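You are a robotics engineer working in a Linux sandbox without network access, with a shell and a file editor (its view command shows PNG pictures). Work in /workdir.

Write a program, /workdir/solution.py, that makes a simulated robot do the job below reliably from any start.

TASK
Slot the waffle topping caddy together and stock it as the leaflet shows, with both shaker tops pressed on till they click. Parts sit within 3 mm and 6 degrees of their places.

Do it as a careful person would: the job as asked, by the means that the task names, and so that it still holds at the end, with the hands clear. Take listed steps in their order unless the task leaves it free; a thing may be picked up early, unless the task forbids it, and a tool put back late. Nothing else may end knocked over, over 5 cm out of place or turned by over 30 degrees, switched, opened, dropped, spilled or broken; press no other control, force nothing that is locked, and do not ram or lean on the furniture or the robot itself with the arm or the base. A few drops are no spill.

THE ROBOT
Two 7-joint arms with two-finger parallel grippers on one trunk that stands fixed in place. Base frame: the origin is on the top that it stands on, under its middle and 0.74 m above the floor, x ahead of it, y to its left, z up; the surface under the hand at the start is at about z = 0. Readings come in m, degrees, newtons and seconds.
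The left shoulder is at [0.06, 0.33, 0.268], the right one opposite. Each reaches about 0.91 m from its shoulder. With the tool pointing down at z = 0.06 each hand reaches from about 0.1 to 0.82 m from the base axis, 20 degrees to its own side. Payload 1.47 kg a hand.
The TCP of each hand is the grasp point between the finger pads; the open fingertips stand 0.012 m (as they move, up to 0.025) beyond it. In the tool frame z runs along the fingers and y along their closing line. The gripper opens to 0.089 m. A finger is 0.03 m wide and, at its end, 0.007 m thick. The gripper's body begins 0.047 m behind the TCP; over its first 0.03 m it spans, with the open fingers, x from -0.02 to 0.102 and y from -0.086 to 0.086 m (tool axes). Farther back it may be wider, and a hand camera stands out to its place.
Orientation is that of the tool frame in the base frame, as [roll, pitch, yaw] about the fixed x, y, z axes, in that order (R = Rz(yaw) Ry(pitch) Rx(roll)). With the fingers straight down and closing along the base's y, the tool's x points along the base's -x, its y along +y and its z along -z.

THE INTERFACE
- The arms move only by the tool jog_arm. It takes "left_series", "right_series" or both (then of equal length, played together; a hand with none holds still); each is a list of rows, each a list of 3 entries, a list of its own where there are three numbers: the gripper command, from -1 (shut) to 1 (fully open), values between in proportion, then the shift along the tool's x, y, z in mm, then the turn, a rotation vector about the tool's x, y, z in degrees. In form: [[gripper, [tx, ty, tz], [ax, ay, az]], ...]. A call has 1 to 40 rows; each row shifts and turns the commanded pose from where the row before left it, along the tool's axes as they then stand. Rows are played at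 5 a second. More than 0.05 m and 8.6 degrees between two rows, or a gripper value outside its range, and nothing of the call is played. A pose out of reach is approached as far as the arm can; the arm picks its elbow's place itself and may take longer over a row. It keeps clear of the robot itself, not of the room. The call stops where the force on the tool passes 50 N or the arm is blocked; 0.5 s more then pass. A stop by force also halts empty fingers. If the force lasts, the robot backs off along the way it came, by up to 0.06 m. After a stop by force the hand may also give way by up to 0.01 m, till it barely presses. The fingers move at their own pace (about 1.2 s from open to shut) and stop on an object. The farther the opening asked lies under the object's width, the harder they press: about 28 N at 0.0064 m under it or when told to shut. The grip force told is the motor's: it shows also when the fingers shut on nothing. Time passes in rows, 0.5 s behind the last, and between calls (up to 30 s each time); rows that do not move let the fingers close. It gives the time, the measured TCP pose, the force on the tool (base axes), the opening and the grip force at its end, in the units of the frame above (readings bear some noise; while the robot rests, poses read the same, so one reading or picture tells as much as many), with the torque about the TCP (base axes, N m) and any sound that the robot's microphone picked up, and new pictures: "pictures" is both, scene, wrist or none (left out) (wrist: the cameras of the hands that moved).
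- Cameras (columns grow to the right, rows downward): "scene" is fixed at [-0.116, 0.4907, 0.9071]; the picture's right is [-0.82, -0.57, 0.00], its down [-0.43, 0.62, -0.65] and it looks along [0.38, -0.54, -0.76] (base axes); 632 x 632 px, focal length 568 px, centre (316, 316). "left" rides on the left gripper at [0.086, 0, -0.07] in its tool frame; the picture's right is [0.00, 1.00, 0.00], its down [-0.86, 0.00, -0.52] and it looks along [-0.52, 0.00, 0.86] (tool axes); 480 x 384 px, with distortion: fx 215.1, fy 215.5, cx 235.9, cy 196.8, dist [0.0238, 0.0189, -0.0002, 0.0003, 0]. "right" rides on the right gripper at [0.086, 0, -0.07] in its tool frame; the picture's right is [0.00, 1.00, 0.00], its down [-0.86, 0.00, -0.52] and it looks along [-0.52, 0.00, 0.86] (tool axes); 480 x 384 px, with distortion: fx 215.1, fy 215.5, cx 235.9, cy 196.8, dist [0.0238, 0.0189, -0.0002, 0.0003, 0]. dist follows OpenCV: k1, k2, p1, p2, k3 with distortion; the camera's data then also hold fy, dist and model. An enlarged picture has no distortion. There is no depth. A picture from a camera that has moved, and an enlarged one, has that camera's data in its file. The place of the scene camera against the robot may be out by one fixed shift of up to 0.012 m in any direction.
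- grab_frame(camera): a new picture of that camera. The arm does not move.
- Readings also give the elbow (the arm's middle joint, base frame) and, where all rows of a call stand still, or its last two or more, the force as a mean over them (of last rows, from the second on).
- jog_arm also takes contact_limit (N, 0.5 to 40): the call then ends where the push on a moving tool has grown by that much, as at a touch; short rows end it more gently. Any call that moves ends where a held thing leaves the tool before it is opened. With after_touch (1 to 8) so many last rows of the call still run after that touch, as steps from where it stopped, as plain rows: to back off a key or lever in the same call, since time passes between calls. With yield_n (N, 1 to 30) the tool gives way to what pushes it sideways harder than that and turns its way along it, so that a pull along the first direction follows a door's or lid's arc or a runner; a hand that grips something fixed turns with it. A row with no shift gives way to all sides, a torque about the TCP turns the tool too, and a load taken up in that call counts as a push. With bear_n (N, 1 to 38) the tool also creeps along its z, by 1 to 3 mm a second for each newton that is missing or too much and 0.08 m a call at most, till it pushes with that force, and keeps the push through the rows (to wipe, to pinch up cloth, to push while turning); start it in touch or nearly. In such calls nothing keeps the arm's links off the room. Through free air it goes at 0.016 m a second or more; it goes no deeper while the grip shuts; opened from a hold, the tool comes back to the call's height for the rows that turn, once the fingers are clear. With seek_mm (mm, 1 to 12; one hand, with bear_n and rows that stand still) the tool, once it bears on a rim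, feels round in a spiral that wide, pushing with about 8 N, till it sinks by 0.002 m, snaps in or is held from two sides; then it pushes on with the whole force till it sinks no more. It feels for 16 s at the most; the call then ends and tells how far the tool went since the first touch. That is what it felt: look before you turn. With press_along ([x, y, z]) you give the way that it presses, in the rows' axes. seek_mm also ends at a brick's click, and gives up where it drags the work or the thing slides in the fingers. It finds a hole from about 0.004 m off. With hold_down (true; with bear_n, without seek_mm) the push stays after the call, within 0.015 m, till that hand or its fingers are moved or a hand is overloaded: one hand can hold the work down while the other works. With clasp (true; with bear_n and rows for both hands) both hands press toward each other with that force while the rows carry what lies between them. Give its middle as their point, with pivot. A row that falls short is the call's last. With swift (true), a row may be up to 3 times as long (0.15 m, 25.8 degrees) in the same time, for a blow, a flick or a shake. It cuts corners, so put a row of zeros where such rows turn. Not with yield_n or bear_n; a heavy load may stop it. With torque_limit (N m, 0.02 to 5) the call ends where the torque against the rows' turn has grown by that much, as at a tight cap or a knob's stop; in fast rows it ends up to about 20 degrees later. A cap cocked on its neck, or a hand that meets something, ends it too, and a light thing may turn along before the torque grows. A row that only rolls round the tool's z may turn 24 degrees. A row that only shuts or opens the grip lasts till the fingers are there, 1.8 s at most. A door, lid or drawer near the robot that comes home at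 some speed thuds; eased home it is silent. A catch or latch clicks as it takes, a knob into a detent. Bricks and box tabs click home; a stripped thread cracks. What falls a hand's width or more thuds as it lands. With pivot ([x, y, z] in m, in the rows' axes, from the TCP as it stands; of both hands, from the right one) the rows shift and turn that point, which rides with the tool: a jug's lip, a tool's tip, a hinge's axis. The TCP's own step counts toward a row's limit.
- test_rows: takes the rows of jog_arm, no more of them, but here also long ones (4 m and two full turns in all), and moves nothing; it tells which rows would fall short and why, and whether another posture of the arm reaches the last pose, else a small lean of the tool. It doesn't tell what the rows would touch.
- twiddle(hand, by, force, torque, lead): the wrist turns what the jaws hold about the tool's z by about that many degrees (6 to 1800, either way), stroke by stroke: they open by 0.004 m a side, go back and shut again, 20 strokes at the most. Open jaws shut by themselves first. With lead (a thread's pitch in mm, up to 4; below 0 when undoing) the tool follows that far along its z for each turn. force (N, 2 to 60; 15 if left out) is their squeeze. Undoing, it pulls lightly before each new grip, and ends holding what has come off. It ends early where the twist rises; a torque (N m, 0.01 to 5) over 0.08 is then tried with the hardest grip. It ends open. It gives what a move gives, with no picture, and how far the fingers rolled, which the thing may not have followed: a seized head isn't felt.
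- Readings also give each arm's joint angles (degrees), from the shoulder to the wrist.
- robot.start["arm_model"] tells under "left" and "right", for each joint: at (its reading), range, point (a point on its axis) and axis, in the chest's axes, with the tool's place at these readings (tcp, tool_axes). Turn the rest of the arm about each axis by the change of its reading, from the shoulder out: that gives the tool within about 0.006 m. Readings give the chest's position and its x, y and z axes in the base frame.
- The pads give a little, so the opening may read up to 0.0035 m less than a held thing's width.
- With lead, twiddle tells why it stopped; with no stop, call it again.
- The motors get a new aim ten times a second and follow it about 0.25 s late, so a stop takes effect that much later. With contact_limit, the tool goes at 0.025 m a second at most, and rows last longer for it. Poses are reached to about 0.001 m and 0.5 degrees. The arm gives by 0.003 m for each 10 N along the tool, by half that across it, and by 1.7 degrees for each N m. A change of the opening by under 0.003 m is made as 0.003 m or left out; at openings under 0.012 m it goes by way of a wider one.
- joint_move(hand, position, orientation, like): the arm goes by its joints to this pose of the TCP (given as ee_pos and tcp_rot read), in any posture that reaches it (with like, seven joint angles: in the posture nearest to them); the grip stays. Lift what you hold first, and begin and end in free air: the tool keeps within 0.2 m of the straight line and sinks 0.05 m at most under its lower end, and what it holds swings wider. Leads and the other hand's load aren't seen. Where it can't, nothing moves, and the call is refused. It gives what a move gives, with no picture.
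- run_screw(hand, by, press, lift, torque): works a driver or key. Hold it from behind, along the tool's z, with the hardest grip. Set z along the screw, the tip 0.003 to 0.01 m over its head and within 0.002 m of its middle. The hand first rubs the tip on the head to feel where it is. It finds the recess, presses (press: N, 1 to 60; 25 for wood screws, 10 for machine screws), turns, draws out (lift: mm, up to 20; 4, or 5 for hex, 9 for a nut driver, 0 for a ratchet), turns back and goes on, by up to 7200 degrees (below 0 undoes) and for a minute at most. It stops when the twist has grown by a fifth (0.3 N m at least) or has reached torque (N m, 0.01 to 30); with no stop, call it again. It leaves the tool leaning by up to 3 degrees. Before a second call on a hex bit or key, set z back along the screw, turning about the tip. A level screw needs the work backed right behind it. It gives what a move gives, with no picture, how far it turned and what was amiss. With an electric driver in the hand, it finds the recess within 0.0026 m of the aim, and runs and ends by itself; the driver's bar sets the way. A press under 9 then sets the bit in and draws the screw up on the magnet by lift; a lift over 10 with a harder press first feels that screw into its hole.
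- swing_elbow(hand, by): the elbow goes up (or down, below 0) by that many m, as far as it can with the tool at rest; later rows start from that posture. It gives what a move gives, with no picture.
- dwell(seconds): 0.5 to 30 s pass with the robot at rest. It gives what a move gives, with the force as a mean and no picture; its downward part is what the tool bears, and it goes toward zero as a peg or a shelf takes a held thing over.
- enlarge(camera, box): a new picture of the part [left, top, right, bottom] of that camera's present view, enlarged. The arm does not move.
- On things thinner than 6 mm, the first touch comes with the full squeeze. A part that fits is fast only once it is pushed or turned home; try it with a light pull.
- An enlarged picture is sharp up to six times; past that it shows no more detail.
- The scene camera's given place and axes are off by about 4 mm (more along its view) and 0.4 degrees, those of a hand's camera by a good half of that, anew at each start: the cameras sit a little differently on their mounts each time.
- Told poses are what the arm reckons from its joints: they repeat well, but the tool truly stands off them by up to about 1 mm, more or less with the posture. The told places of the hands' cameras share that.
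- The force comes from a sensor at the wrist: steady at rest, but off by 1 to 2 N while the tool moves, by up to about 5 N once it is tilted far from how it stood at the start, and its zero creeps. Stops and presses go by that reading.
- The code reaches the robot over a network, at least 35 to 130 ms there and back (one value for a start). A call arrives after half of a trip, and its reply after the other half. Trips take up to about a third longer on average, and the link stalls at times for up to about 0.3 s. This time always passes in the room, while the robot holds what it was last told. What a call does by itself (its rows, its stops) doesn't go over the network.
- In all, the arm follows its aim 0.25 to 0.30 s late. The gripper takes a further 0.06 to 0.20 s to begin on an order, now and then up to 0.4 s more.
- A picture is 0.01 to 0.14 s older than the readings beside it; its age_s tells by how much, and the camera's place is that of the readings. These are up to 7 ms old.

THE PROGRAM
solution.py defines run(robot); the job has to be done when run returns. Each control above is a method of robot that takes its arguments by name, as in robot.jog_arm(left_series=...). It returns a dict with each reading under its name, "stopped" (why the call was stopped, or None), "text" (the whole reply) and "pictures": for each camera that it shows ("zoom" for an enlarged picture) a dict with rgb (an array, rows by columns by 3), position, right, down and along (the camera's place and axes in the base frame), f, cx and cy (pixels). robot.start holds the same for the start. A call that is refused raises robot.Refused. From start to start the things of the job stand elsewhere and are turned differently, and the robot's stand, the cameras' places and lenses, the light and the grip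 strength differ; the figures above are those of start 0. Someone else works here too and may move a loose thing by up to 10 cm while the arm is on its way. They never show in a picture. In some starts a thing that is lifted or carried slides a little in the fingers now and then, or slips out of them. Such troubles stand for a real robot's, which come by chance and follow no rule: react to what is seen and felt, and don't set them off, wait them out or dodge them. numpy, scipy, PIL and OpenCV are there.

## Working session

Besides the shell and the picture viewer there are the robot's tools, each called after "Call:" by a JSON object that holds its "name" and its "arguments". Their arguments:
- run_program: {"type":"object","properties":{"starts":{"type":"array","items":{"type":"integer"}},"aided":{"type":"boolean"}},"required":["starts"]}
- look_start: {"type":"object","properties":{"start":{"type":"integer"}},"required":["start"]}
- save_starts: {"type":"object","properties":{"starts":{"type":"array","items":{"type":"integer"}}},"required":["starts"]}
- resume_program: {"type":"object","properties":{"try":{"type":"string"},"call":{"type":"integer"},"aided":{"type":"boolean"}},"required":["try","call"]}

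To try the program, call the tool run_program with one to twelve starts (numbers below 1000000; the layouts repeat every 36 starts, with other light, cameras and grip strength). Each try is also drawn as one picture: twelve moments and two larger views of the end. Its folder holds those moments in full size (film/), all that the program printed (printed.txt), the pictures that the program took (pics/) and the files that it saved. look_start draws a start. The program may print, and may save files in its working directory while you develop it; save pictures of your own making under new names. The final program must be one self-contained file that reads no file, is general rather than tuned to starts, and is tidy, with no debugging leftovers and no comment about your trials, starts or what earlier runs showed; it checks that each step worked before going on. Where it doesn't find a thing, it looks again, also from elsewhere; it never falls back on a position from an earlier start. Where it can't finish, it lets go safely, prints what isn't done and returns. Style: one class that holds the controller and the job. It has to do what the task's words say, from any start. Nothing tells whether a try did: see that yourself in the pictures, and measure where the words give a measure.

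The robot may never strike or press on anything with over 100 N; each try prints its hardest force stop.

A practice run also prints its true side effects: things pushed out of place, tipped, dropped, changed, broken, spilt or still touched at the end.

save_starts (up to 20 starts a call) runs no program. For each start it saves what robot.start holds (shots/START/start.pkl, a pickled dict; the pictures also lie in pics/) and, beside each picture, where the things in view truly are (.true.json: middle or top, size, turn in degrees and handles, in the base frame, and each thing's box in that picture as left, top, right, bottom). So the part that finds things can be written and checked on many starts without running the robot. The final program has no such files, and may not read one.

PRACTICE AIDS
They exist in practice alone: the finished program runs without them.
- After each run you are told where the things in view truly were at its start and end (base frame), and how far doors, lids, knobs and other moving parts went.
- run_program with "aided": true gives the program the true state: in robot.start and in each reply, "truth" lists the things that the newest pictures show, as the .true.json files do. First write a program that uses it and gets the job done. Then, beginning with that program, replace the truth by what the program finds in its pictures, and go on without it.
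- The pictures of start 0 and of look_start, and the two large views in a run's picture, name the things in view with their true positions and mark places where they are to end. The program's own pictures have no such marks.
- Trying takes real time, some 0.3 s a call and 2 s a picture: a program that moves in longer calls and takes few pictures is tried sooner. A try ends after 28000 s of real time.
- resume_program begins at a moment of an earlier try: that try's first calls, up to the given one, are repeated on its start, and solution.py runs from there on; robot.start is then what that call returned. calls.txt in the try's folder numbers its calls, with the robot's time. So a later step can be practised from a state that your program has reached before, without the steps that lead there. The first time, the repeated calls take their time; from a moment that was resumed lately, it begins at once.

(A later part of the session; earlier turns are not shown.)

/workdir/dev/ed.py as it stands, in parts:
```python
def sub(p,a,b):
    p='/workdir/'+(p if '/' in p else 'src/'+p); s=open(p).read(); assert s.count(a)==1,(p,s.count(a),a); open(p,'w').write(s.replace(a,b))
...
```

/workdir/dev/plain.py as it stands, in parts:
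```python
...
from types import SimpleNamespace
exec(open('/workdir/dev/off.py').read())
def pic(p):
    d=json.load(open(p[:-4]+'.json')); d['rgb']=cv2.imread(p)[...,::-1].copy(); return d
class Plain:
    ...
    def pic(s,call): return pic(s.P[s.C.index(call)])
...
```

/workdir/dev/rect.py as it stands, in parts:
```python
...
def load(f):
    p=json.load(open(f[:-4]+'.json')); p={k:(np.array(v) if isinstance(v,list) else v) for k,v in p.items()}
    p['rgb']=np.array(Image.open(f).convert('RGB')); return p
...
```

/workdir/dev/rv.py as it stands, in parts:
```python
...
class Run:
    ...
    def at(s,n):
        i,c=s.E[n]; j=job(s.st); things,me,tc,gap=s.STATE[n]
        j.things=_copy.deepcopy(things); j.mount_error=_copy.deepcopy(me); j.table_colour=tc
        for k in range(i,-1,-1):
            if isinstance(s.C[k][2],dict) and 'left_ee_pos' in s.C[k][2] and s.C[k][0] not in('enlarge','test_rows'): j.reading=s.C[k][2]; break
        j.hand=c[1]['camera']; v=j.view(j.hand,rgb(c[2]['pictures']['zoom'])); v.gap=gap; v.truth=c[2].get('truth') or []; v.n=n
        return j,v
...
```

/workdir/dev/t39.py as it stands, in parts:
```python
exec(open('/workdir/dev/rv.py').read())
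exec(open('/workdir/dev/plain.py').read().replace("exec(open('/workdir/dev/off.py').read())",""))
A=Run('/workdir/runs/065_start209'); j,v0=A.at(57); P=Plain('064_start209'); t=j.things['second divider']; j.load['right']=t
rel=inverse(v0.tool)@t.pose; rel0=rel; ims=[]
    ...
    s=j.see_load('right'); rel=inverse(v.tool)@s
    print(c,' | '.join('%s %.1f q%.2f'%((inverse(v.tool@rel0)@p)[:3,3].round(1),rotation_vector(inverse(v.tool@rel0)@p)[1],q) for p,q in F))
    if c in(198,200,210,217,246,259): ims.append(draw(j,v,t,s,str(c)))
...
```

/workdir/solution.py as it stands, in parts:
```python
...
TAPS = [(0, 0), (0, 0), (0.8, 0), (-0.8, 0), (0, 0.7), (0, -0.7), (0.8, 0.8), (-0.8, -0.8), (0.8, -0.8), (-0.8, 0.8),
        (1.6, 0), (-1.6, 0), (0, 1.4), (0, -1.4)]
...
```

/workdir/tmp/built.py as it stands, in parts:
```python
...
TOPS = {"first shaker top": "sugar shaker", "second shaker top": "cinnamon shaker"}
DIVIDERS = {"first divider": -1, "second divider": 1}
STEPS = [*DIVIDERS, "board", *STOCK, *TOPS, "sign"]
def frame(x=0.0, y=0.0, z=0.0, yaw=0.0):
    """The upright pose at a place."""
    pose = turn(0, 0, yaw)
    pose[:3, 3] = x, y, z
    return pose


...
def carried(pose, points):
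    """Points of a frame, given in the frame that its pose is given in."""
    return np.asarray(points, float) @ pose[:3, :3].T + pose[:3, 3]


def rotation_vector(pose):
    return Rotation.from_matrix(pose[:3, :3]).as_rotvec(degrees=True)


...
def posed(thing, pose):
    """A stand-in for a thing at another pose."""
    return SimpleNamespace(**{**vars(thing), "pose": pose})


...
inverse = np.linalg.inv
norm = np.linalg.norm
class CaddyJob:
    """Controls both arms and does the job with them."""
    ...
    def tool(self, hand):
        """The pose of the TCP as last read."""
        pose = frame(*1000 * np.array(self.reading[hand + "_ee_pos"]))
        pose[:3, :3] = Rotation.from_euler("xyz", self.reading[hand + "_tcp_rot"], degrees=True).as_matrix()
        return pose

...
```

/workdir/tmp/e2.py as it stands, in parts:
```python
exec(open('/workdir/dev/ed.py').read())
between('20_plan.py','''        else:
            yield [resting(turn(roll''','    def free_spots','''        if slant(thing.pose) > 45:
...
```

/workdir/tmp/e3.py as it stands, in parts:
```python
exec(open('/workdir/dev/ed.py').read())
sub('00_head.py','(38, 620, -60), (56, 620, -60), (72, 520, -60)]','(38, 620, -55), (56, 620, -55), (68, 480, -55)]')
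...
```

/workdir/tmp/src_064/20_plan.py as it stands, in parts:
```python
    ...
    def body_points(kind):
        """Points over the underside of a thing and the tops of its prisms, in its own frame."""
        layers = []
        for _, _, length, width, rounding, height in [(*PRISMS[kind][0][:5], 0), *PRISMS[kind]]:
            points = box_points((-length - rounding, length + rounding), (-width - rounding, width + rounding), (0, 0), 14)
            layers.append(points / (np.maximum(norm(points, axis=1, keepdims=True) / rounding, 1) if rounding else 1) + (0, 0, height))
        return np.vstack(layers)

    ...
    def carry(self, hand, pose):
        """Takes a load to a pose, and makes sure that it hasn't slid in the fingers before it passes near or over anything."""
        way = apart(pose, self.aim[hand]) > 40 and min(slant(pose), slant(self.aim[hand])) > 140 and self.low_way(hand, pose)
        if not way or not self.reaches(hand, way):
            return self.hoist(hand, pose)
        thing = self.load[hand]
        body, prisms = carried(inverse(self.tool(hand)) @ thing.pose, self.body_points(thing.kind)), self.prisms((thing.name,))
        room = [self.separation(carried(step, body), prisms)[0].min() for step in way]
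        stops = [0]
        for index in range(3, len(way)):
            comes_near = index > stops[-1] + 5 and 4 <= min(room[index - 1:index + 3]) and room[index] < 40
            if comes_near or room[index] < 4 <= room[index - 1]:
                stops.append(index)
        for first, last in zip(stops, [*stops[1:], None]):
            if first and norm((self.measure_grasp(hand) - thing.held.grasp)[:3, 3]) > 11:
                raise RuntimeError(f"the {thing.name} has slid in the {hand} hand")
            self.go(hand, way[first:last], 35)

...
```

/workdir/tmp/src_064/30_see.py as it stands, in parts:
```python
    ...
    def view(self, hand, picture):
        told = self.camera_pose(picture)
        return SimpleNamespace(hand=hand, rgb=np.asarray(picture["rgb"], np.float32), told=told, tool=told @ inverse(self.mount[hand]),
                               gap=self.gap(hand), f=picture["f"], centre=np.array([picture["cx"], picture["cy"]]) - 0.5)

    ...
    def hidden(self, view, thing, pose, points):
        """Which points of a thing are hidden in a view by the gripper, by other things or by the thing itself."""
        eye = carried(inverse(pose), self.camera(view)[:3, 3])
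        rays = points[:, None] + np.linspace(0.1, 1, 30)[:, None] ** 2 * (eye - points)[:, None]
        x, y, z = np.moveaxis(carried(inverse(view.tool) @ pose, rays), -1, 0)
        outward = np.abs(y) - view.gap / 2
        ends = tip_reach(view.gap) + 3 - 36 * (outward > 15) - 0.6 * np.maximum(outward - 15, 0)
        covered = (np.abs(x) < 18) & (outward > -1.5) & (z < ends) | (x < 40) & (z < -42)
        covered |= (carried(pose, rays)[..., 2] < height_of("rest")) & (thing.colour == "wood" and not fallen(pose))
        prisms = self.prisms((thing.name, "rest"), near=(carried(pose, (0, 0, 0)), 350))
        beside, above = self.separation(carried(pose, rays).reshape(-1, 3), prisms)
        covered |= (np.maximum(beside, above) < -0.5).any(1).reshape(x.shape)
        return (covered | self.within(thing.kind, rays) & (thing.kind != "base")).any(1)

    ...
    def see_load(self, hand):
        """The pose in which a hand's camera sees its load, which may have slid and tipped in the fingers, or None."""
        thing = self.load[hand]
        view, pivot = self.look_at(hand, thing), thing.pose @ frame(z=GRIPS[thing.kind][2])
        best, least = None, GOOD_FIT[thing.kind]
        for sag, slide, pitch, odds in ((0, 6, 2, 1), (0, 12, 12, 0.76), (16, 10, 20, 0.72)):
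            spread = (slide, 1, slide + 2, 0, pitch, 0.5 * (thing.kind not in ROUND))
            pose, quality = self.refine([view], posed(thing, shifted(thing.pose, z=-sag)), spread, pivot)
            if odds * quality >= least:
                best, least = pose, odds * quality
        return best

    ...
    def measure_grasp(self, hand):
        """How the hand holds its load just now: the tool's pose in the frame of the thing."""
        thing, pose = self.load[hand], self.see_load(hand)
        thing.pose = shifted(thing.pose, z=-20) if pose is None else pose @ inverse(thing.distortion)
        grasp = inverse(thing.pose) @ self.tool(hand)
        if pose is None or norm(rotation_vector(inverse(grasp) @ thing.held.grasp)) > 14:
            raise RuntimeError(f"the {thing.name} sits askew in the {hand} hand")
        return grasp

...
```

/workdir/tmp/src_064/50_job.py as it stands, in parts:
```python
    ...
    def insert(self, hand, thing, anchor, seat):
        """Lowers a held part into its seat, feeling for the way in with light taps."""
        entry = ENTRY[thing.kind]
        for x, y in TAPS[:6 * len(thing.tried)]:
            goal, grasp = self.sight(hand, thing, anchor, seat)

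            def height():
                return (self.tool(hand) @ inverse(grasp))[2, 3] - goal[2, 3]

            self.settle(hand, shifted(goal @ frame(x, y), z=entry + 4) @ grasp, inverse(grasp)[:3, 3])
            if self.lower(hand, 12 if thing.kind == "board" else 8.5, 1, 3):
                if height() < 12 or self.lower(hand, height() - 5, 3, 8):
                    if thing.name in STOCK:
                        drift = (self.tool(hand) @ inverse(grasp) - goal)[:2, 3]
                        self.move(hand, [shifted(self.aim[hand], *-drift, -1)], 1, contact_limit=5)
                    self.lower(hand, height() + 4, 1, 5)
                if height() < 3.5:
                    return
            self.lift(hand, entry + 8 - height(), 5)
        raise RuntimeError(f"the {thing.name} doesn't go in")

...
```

```bash
cd /workdir; cat > dev/t40.py <<'EOF'
exec(open('/workdir/dev/rv.py').read())
exec(open('/workdir/dev/plain.py').read().replace("exec(open('/workdir/dev/off.py').read())",""))
import inspect,textwrap,time
src=open('/workdir/src/30_see.py').read()
def patch(name,a,b):
    i=src.index('    def '+name+'('); k=src.index('\n\n    ',i+10)
    while not src[k+6:].startswith(('def','@')): k=src.index('\n\n    ',k+5)
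    s=textwrap.dedent(src[i:k]); assert a in s; d={}; exec(s.replace(a,b),CaddyJob.hidden.__globals__,d); setattr(CaddyJob,name,d[name])
A=Run('/workdir/runs/065_start209'); j,v0=A.at(57); P=Plain('064_start209'); t=j.things['second divider']; j.load['right']=t
rel0=inverse(v0.tool)@t.pose; print('gap',v0.gap)
for lim in ('-1.5','1.0','2.0'):
    patch('hidden','outward > -1.5','outward > '+lim); rel=rel0; print('limit',lim)
    for c in (196,198,200,210,217,230,238,246,259):
        v=j.view('right',P.pic(c)); v.gap=v0.gap; j.look_at=lambda *a:v; t.pose=v.tool@rel
        F=[]; rf=CaddyJob.refine
        j.refine=lambda *a:(F.append(rf(j,*a)),F[-1])[1]
        s=j.see_load('right'); rel=inverse(v.tool)@s
        print(c,' | '.join('%s %.1f q%.2f'%((inverse(v.tool@rel0)@p)[:3,3].round(1),rotation_vector(inverse(v.tool@rel0)@p)[1],q) for p,q in F))
        if c in (196,200,210,259):
            row=[]
            for z in range(2,-20,-2):
                p0=v.tool@rel0@frame(3.8*(c>220),0,z); p,q=rf(j,[v],posed(t,p0),(1,1,1,0,1,.5),p0@frame(z=30)); row.append((q,z,p))
            print('     ',' '.join('%d:%.2f'%(z,q) for q,z,p in row))
EOF
time python dev/t40.py
```

```text
gap 6.1000000000000005
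limit -1.5
196 [-0.3  0.1 -4.3] 0.1 q0.77 | [-0.3  0.1 -4.4] 0.1 q0.77 | [-0.3  0.1 -4.5] 0.0 q0.77
      2:0.60 0:0.67 -2:0.67 -4:0.77 -6:0.75 -8:0.68 -10:0.69 -12:0.68 -14:0.69 -16:0.65 -18:0.62
198 [-0.1  0.1 -4.4] -0.0 q0.78 | [-0.1  0.1 -4.4] -0.1 q0.78 | [ -0.3  -0.1 -15.3] -0.4 q0.72
200 [-0.   0.2 -2.1] -0.0 q0.79 | [-0.1  0.2 -7.1] -0.0 q0.83 | [  9.   -0.  -16.9] -11.0 q0.65
      2:0.67 0:0.73 -2:0.77 -4:0.74 -6:0.81 -8:0.81 -10:0.75 -12:0.73 -14:0.66 -16:0.55 -18:0.56
210 [ 0.   0.3 -1.5] 0.2 q0.66 | [ 0.   0.3 -1.5] 0.2 q0.66 | [ -0.2   0.1 -11.9] 0.0 q0.82
      2:0.55 0:0.66 -2:0.66 -4:0.66 -6:0.71 -8:0.73 -10:0.77 -12:0.79 -14:0.73 -16:0.72 -18:0.66
217 [-0.   0.3 -1.6] 0.2 q0.68 | [-0.   0.3 -1.6] 0.2 q0.68 | [ -0.2   0.2 -11.6] 0.0 q0.83
230 [ 3.8  0.2 -3.3] 0.1 q0.70 | [ 4.   0.1 -6.8] -5.5 q0.79 | [ 12.9  -0.  -15.3] -10.1 q0.70
238 [ 3.9  0.1 -6. ] 0.1 q0.76 | [ 3.9  0.1 -6. ] 0.1 q0.76 | [  4.    0.  -13.5] 0.1 q0.74
246 [  3.8   0.1 -11.7] 0.1 q0.74 | [  8.7   0.  -15.9] -6.0 q0.80 | [  3.2   0.1 -15.8] 1.0 q0.75
259 [  3.8   0.1 -15.1] 0.4 q0.71 | [  7.4   0.  -15.5] -4.3 q0.78 | [  8.    0.  -15.6] -5.1 q0.78
      2:0.43 0:0.56 -2:0.56 -4:0.57 -6:0.61 -8:0.64 -10:0.65 -12:0.68 -14:0.73 -16:0.73 -18:0.62
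limit 1.0
196 [-0.3 -0.1 -4.5] 0.0 q0.67 | [-0.3 -0.1 -4.5] 0.0 q0.67 | [-2.4 -0.1 -4.5] 2.6 q0.69
      2:0.56 0:0.59 -2:0.60 -4:0.67 -6:0.66 -8:0.63 -10:0.62 -12:0.64 -14:0.62 -16:0.59 -18:0.58
198 [-0.1  0.  -4.3] -0.1 q0.70 | [-0.1  0.  -4.3] -0.1 q0.70 | [ -0.3  -0.2 -15.3] -0.3 q0.64
200 [-0.   0.1 -2.3] -0.2 q0.67 | [-0.   0.1 -2.3] -0.2 q0.67 | [  6.4  -0.  -14.9] -6.2 q0.61
      2:0.58 0:0.65 -2:0.68 -4:0.66 -6:0.73 -8:0.73 -10:0.69 -12:0.70 -14:0.66 -16:0.60 -18:0.59
210 [ 0.   0.1 -1.6] 0.1 q0.56 | [ 0.   0.1 -1.5] 0.1 q0.56 | [ -0.2   0.  -11.9] -0.0 q0.72
      2:0.52 0:0.56 -2:0.56 -4:0.57 -6:0.64 -8:0.65 -10:0.71 -12:0.72 -14:0.71 -16:0.71 -18:0.69
217 [ 0.   0.2 -1.9] 0.0 q0.59 | [-0.   0.2 -1.9] 0.1 q0.59 | [ -0.2   0.1 -11.7] 0.0 q0.74
230 [ 3.8 -0.  -3.7] 0.1 q0.59 | [ 12.3  -0.1 -15.6] -9.4 q0.65 | [ 12.7  -0.1 -15.4] -9.7 q0.66
238 [ 4.   0.  -9.8] 0.0 q0.69 | [ 4.   0.  -9.8] 0.0 q0.69 | [  4.    0.  -13.8] -0.0 q0.71
246 [  5.1   0.  -15.7] -1.2 q0.72 | [  8.4  -0.  -16. ] -5.7 q0.75 | [  2.9   0.  -16.1] 1.3 q0.71
259 [  3.7  -0.  -15.1] 0.4 q0.69 | [  8.1  -0.  -15.1] -4.8 q0.62 | [  4.4  -0.2 -25.2] -6.8 q0.57
      2:0.48 0:0.53 -2:0.51 -4:0.52 -6:0.57 -8:0.60 -10:0.65 -12:0.65 -14:0.69 -16:0.68 -18:0.61
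limit 2.0
196 [-0.3 -0.1 -4.5] 0.0 q0.67 | [-0.3 -0.1 -4.5] 0.0 q0.67 | [-2.4 -0.1 -4.5] 2.6 q0.69
      2:0.56 0:0.59 -2:0.60 -4:0.67 -6:0.66 -8:0.63 -10:0.62 -12:0.64 -14:0.62 -16:0.59 -18:0.58
198 [-0.1  0.  -4.3] -0.1 q0.70 | [-0.1  0.  -4.3] -0.1 q0.70 | [ -0.3  -0.2 -15.3] -0.3 q0.64
200 [-0.   0.1 -2.3] -0.2 q0.67 | [-0.   0.1 -2.3] -0.2 q0.67 | [  6.4  -0.  -14.9] -6.2 q0.61
      2:0.58 0:0.65 -2:0.68 -4:0.66 -6:0.73 -8:0.73 -10:0.69 -12:0.70 -14:0.66 -16:0.60 -18:0.59
210 [ 0.   0.1 -1.6] 0.1 q0.56 | [ 0.   0.1 -1.5] 0.1 q0.56 | [ -0.2   0.  -11.9] -0.0 q0.72
      2:0.52 0:0.56 -2:0.56 -4:0.57 -6:0.64 -8:0.65 -10:0.71 -12:0.72 -14:0.71 -16:0.71 -18:0.69
217 [ 0.   0.2 -1.9] 0.0 q0.59 | [-0.   0.2 -1.9] 0.1 q0.59 | [ -0.2   0.1 -11.7] 0.0 q0.74
230 [ 3.8 -0.  -3.7] 0.1 q0.59 | [ 12.3  -0.1 -15.6] -9.4 q0.65 | [ 12.7  -0.1 -15.4] -9.7 q0.66
238 [ 4.   0.  -9.8] 0.0 q0.69 | [ 4.   0.  -9.8] 0.0 q0.69 | [  4.    0.  -13.8] -0.0 q0.71
246 [  5.1   0.  -15.7] -1.2 q0.72 | [  8.4  -0.  -16. ] -5.7 q0.75 | [  2.9   0.  -16.1] 1.3 q0.71
259 [  3.7  -0.  -15.1] 0.4 q0.69 | [  8.1  -0.  -15.1] -4.8 q0.62 | [  4.4  -0.2 -25.2] -6.8 q0.57
      2:0.48 0:0.53 -2:0.51 -4:0.52 -6:0.57 -8:0.60 -10:0.65 -12:0.65 -14:0.69 -16:0.68 -18:0.61
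real	0m13.158s
user	0m15.355s
sys	0m3.123s
```

```bash
cd /workdir; cat > tmp/e.py <<'EOF'
exec(open('/workdir/dev/ed.py').read())
sub('30_see.py','''            if odds * quality >= least:
                best, least = pose, odds * quality
''','''            if thing.kind == "divider" and norm(rotation_vector(inverse(pose) @ thing.pose)) < 1.2:
                odds = max(odds, 0.94)
            if odds * quality >= least:
                best, least = pose, odds * quality
''')
sub('20_plan.py','''        body, prisms = carried(inverse(self.tool(hand)) @ thing.pose, self.body_points(thing.kind)), self.prisms((thing.name,))
''','''        grasp = inverse(thing.pose) @ self.tool(hand)
        body, prisms = carried(inverse(grasp), self.body_points(thing.kind)), self.prisms((thing.name,))
''')
sub('20_plan.py','self.measure_grasp(hand) - thing.held.grasp','self.measure_grasp(hand) - grasp')
EOF
cat dev/ed.py; head -5 dev/off.py dev/rv.py; (time KINDS=divider timeout 100 python dev/held.py old 052 053 055) 2>&1 | tail -20
```

```text
def sub(p,a,b):
    p='/workdir/'+(p if '/' in p else 'src/'+p); s=open(p).read(); assert s.count(a)==1,(p,s.count(a),a); open(p,'w').write(s.replace(a,b))
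def between(p,a,b,new):
    p='/workdir/'+(p if '/' in p else 'src/'+p); s=open(p).read(); i=s.index(a); k=s.index(b,i+1) if b else len(s); open(p,'w').write(s[:i]+new+s[k:])
==> dev/off.py <==
"""offline helpers"""
import sys; sys.path.insert(0,"/workdir/dev")
import sys,os,glob,pickle,subprocess,numpy as np,cv2,types
from PIL import Image
np.set_printoptions(precision=2,suppress=True,linewidth=200)

==> dev/rv.py <==
"""replay helpers: R=Run(dir); j,v=R.at(n)"""
exec(open('/workdir/dev/off.py').read())
import copy as _copy
class Run:
    def __init__(s,d):
164 still; pitch>1,2,4: [np.int64(8), np.int64(1), np.int64(0)] foot>.5,1,2: [np.int64(15), np.int64(6), np.int64(0)] rms 0.51 0.37 fail 0
053_start146 second divider 56 57 1 true [ 0.36 -0.07 -3.41] 1 est [-0.21 -0.09 -2.79] -0.4 slant 0.4
053_start149 first divider 49 51 1 true [ 1.79  0.95 -0.78] 0 est [ 0.12  0.08 -0.15] -0.4 slant 0.4
055_start150 second divider 56 58 1 true [ 0.39 -0.13 -6.54] 0 est [ 0.04 -0.11 -6.09] -0.1 slant 0.2
055_start156 second divider 59 61 1 true [ -0.94  -0.27 -11.62] 0 est [ 0.39  0.25 -8.14] 0.5 slant 0.6

real	0m42.286s
user	1m16.627s
sys	0m3.016s
```

```bash
cd /workdir; cat runs/064_start210/printed.txt; cat runs/064_start211/printed.txt; grep -n -i -B6 -A4 "blocked" runs/064_start211/calls.txt | cut -c1-220; head -3 runs/064_start210/calls.txt | cut -c1-200
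```

```text
Trying again, as the caramel bottle slipped out of the left hand.
Trying again, as the caramel bottle couldn't be brought to its place in one go.
Trying again, as the right hand has met something.
Trying again, as the cinnamon shaker has moved.
Trying again, as the right arm was stopped (stopped in row 2 (left hand): the arm was blocked (arm near the other arm); the commanded pose is now the measured one).
1 2.2 s joint_move
2 5.3 s joint_move
3 6.8 s jog_arm
```

```bash
cd /workdir; python tmp/e.py; cat > tmp/e.py <<'EOF'
exec(open('/workdir/dev/ed.py').read())
sub('50_job.py','''        for x, y in TAPS[:6 * len(thing.tried)]:
''','''        for count, (x, y) in enumerate(TAPS[:6 * len(thing.tried)]):
''')
sub('50_job.py','''                if height() < 3.5:
                    return
''','''                # A divider that stops deep in its grooves once more stands on the floor, having slid down in the fingers.
                if height() < (14 if count and thing.kind == "divider" else 3.5):
                    return
''')
EOF
python tmp/e.py; python dev/build.py; diff solution.py tmp/solution_064.py; sed -n 1,14p dev/off.py; python dev/t39.py | head -9;  (time KINDS=divider timeout 100 python dev/held.py a 052 053 055) 2>&1 | tail -20
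```

```text
1859 lines
640,641c640
<         grasp = inverse(thing.pose) @ self.tool(hand)
<         body, prisms = carried(inverse(grasp), self.body_points(thing.kind)), self.prisms((thing.name,))
---
>         body, prisms = carried(inverse(self.tool(hand)) @ thing.pose, self.body_points(thing.kind)), self.prisms((thing.name,))
649c648
<             if first and norm((self.measure_grasp(hand) - grasp)[:3, 3]) > 11:
---
>             if first and norm((self.measure_grasp(hand) - thing.held.grasp)[:3, 3]) > 11:
1059,1060d1057
<             if thing.kind == "divider" and norm(rotation_vector(inverse(pose) @ thing.pose)) < 1.2:
<                 odds = max(odds, 0.94)
1637c1634
<         for count, (x, y) in enumerate(TAPS[:6 * len(thing.tried)]):
---
>         for x, y in TAPS[:6 * len(thing.tried)]:
1650,1651c1647
<                 # A divider that stops deep in its grooves once more stands on the floor, having slid down in the fingers.
<                 if height() < (14 if count and thing.kind == "divider" else 3.5):
---
>                 if height() < 3.5:
"""offline helpers"""
import sys; sys.path.insert(0,"/workdir/dev")
import sys,os,glob,pickle,subprocess,numpy as np,cv2,types
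from PIL import Image
np.set_printoptions(precision=2,suppress=True,linewidth=200)
src=''.join(open(f).read() for f in sorted(glob.glob('/workdir/src/*.py')))
exec(compile(src,'/workdir/tmp/built.py','exec'),globals()); open('/workdir/tmp/built.py','w').write(src)
exec(open('/workdir/dev/x_aid.py').read(),globals())
COL={'base':'brown','divider':'wood','board':'wood','sign':'green','cinnamon':'brown','strawberry':'red','caramel':'orange','sprinkles':'pink','blueberry':'blue'}
def loadrun(d):
    st,C=pickle.load(open(d+'/rec.pkl','rb'))
    F=sorted(glob.glob(d+'/pics/*.png'),key=lambda f:int(f.split('/')[-1].split('_')[0]))
    for h in st['pictures']: st['pictures'][h]['rgb']=np.array(Image.open(f'{d}/pics/000_{h}.png').convert('RGB'))
    F=[f for f in F if not f.split('/')[-1].startswith('000')]; k=0
196 [-0.3  0.1 -4.3] 0.1 q0.77 | [-0.3  0.1 -4.4] 0.1 q0.77 | [-0.3  0.1 -4.5] 0.0 q0.77
198 [-0.1  0.1 -4.4] -0.0 q0.78 | [-0.1  0.1 -4.4] -0.1 q0.78 | [ -0.3  -0.1 -15.3] -0.4 q0.72
200 [-0.   0.2 -2.1] -0.0 q0.79 | [-0.1  0.2 -7.1] -0.0 q0.83 | [  9.   -0.  -16.9] -11.0 q0.65
210 [ 0.   0.3 -1.5] 0.2 q0.66 | [ 0.   0.3 -1.5] 0.2 q0.66 | [ -0.2   0.1 -11.9] 0.0 q0.82
217 [ -0.2   0.2 -11.5] 0.0 q0.82 | [ -0.2   0.2 -11.5] 0.0 q0.82 | [ 11.8   0.1 -20.6] -11.6 q0.58
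230 [  3.9  -0.  -12.6] 0.2 q0.71 | [ 4.1  0.1 -7.2] -5.6 q0.78 | [ 13.   -0.1 -17.6] -12.2 q0.58
238 [  4.   -0.1 -13.5] 0.1 q0.74 | [ 11.   -0.  -14.8] -9.2 q0.75 | [ 16.8   0.  -21.4] -18.4 q0.60
246 [  3.4   0.1 -15.6] 0.8 q0.74 | [  3.2   0.1 -15.7] 0.9 q0.75 | [  3.1   0.1 -15.8] 1.0 q0.74
259 [  4.    0.1 -15.5] -0.1 q0.76 | [  7.2   0.  -15.5] -4.1 q0.78 | [  9.7  -0.1 -19.8] -9.9 q0.58
164 still; pitch>1,2,4: [np.int64(8), np.int64(1), np.int64(0)] foot>.5,1,2: [np.int64(15), np.int64(6), np.int64(0)] rms 0.51 0.37 fail 0
053_start146 second divider 56 57 1 true [ 0.36 -0.07 -3.41] 1 est [-0.21 -0.09 -2.79] -0.4 slant 0.4
053_start149 first divider 49 51 1 true [ 1.79  0.95 -0.78] 0 est [ 0.12  0.08 -0.15] -0.4 slant 0.4
055_start150 second divider 56 58 1 true [ 0.39 -0.13 -6.54] 0 est [ 0.04 -0.11 -6.09] -0.1 slant 0.2
055_start156 second divider 59 61 1 true [ -0.94  -0.27 -11.62] 0 est [ 0.39  0.25 -8.14] 0.5 slant 0.6

real	0m41.127s
user	1m15.367s
sys	0m2.818s
```

```bash
cd /workdir; cp solution.py tmp/solution_066.py; rm -rf tmp/src_066; cp -r src tmp/src_066; python -m pyflakes solution.py 2>&1 | head; python -c "import ast;ast.parse(open('solution.py').read())"; grep -n "truth\|open(\|pickle" solution.py
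```

```text
python3.13: No module named pyflakes
```

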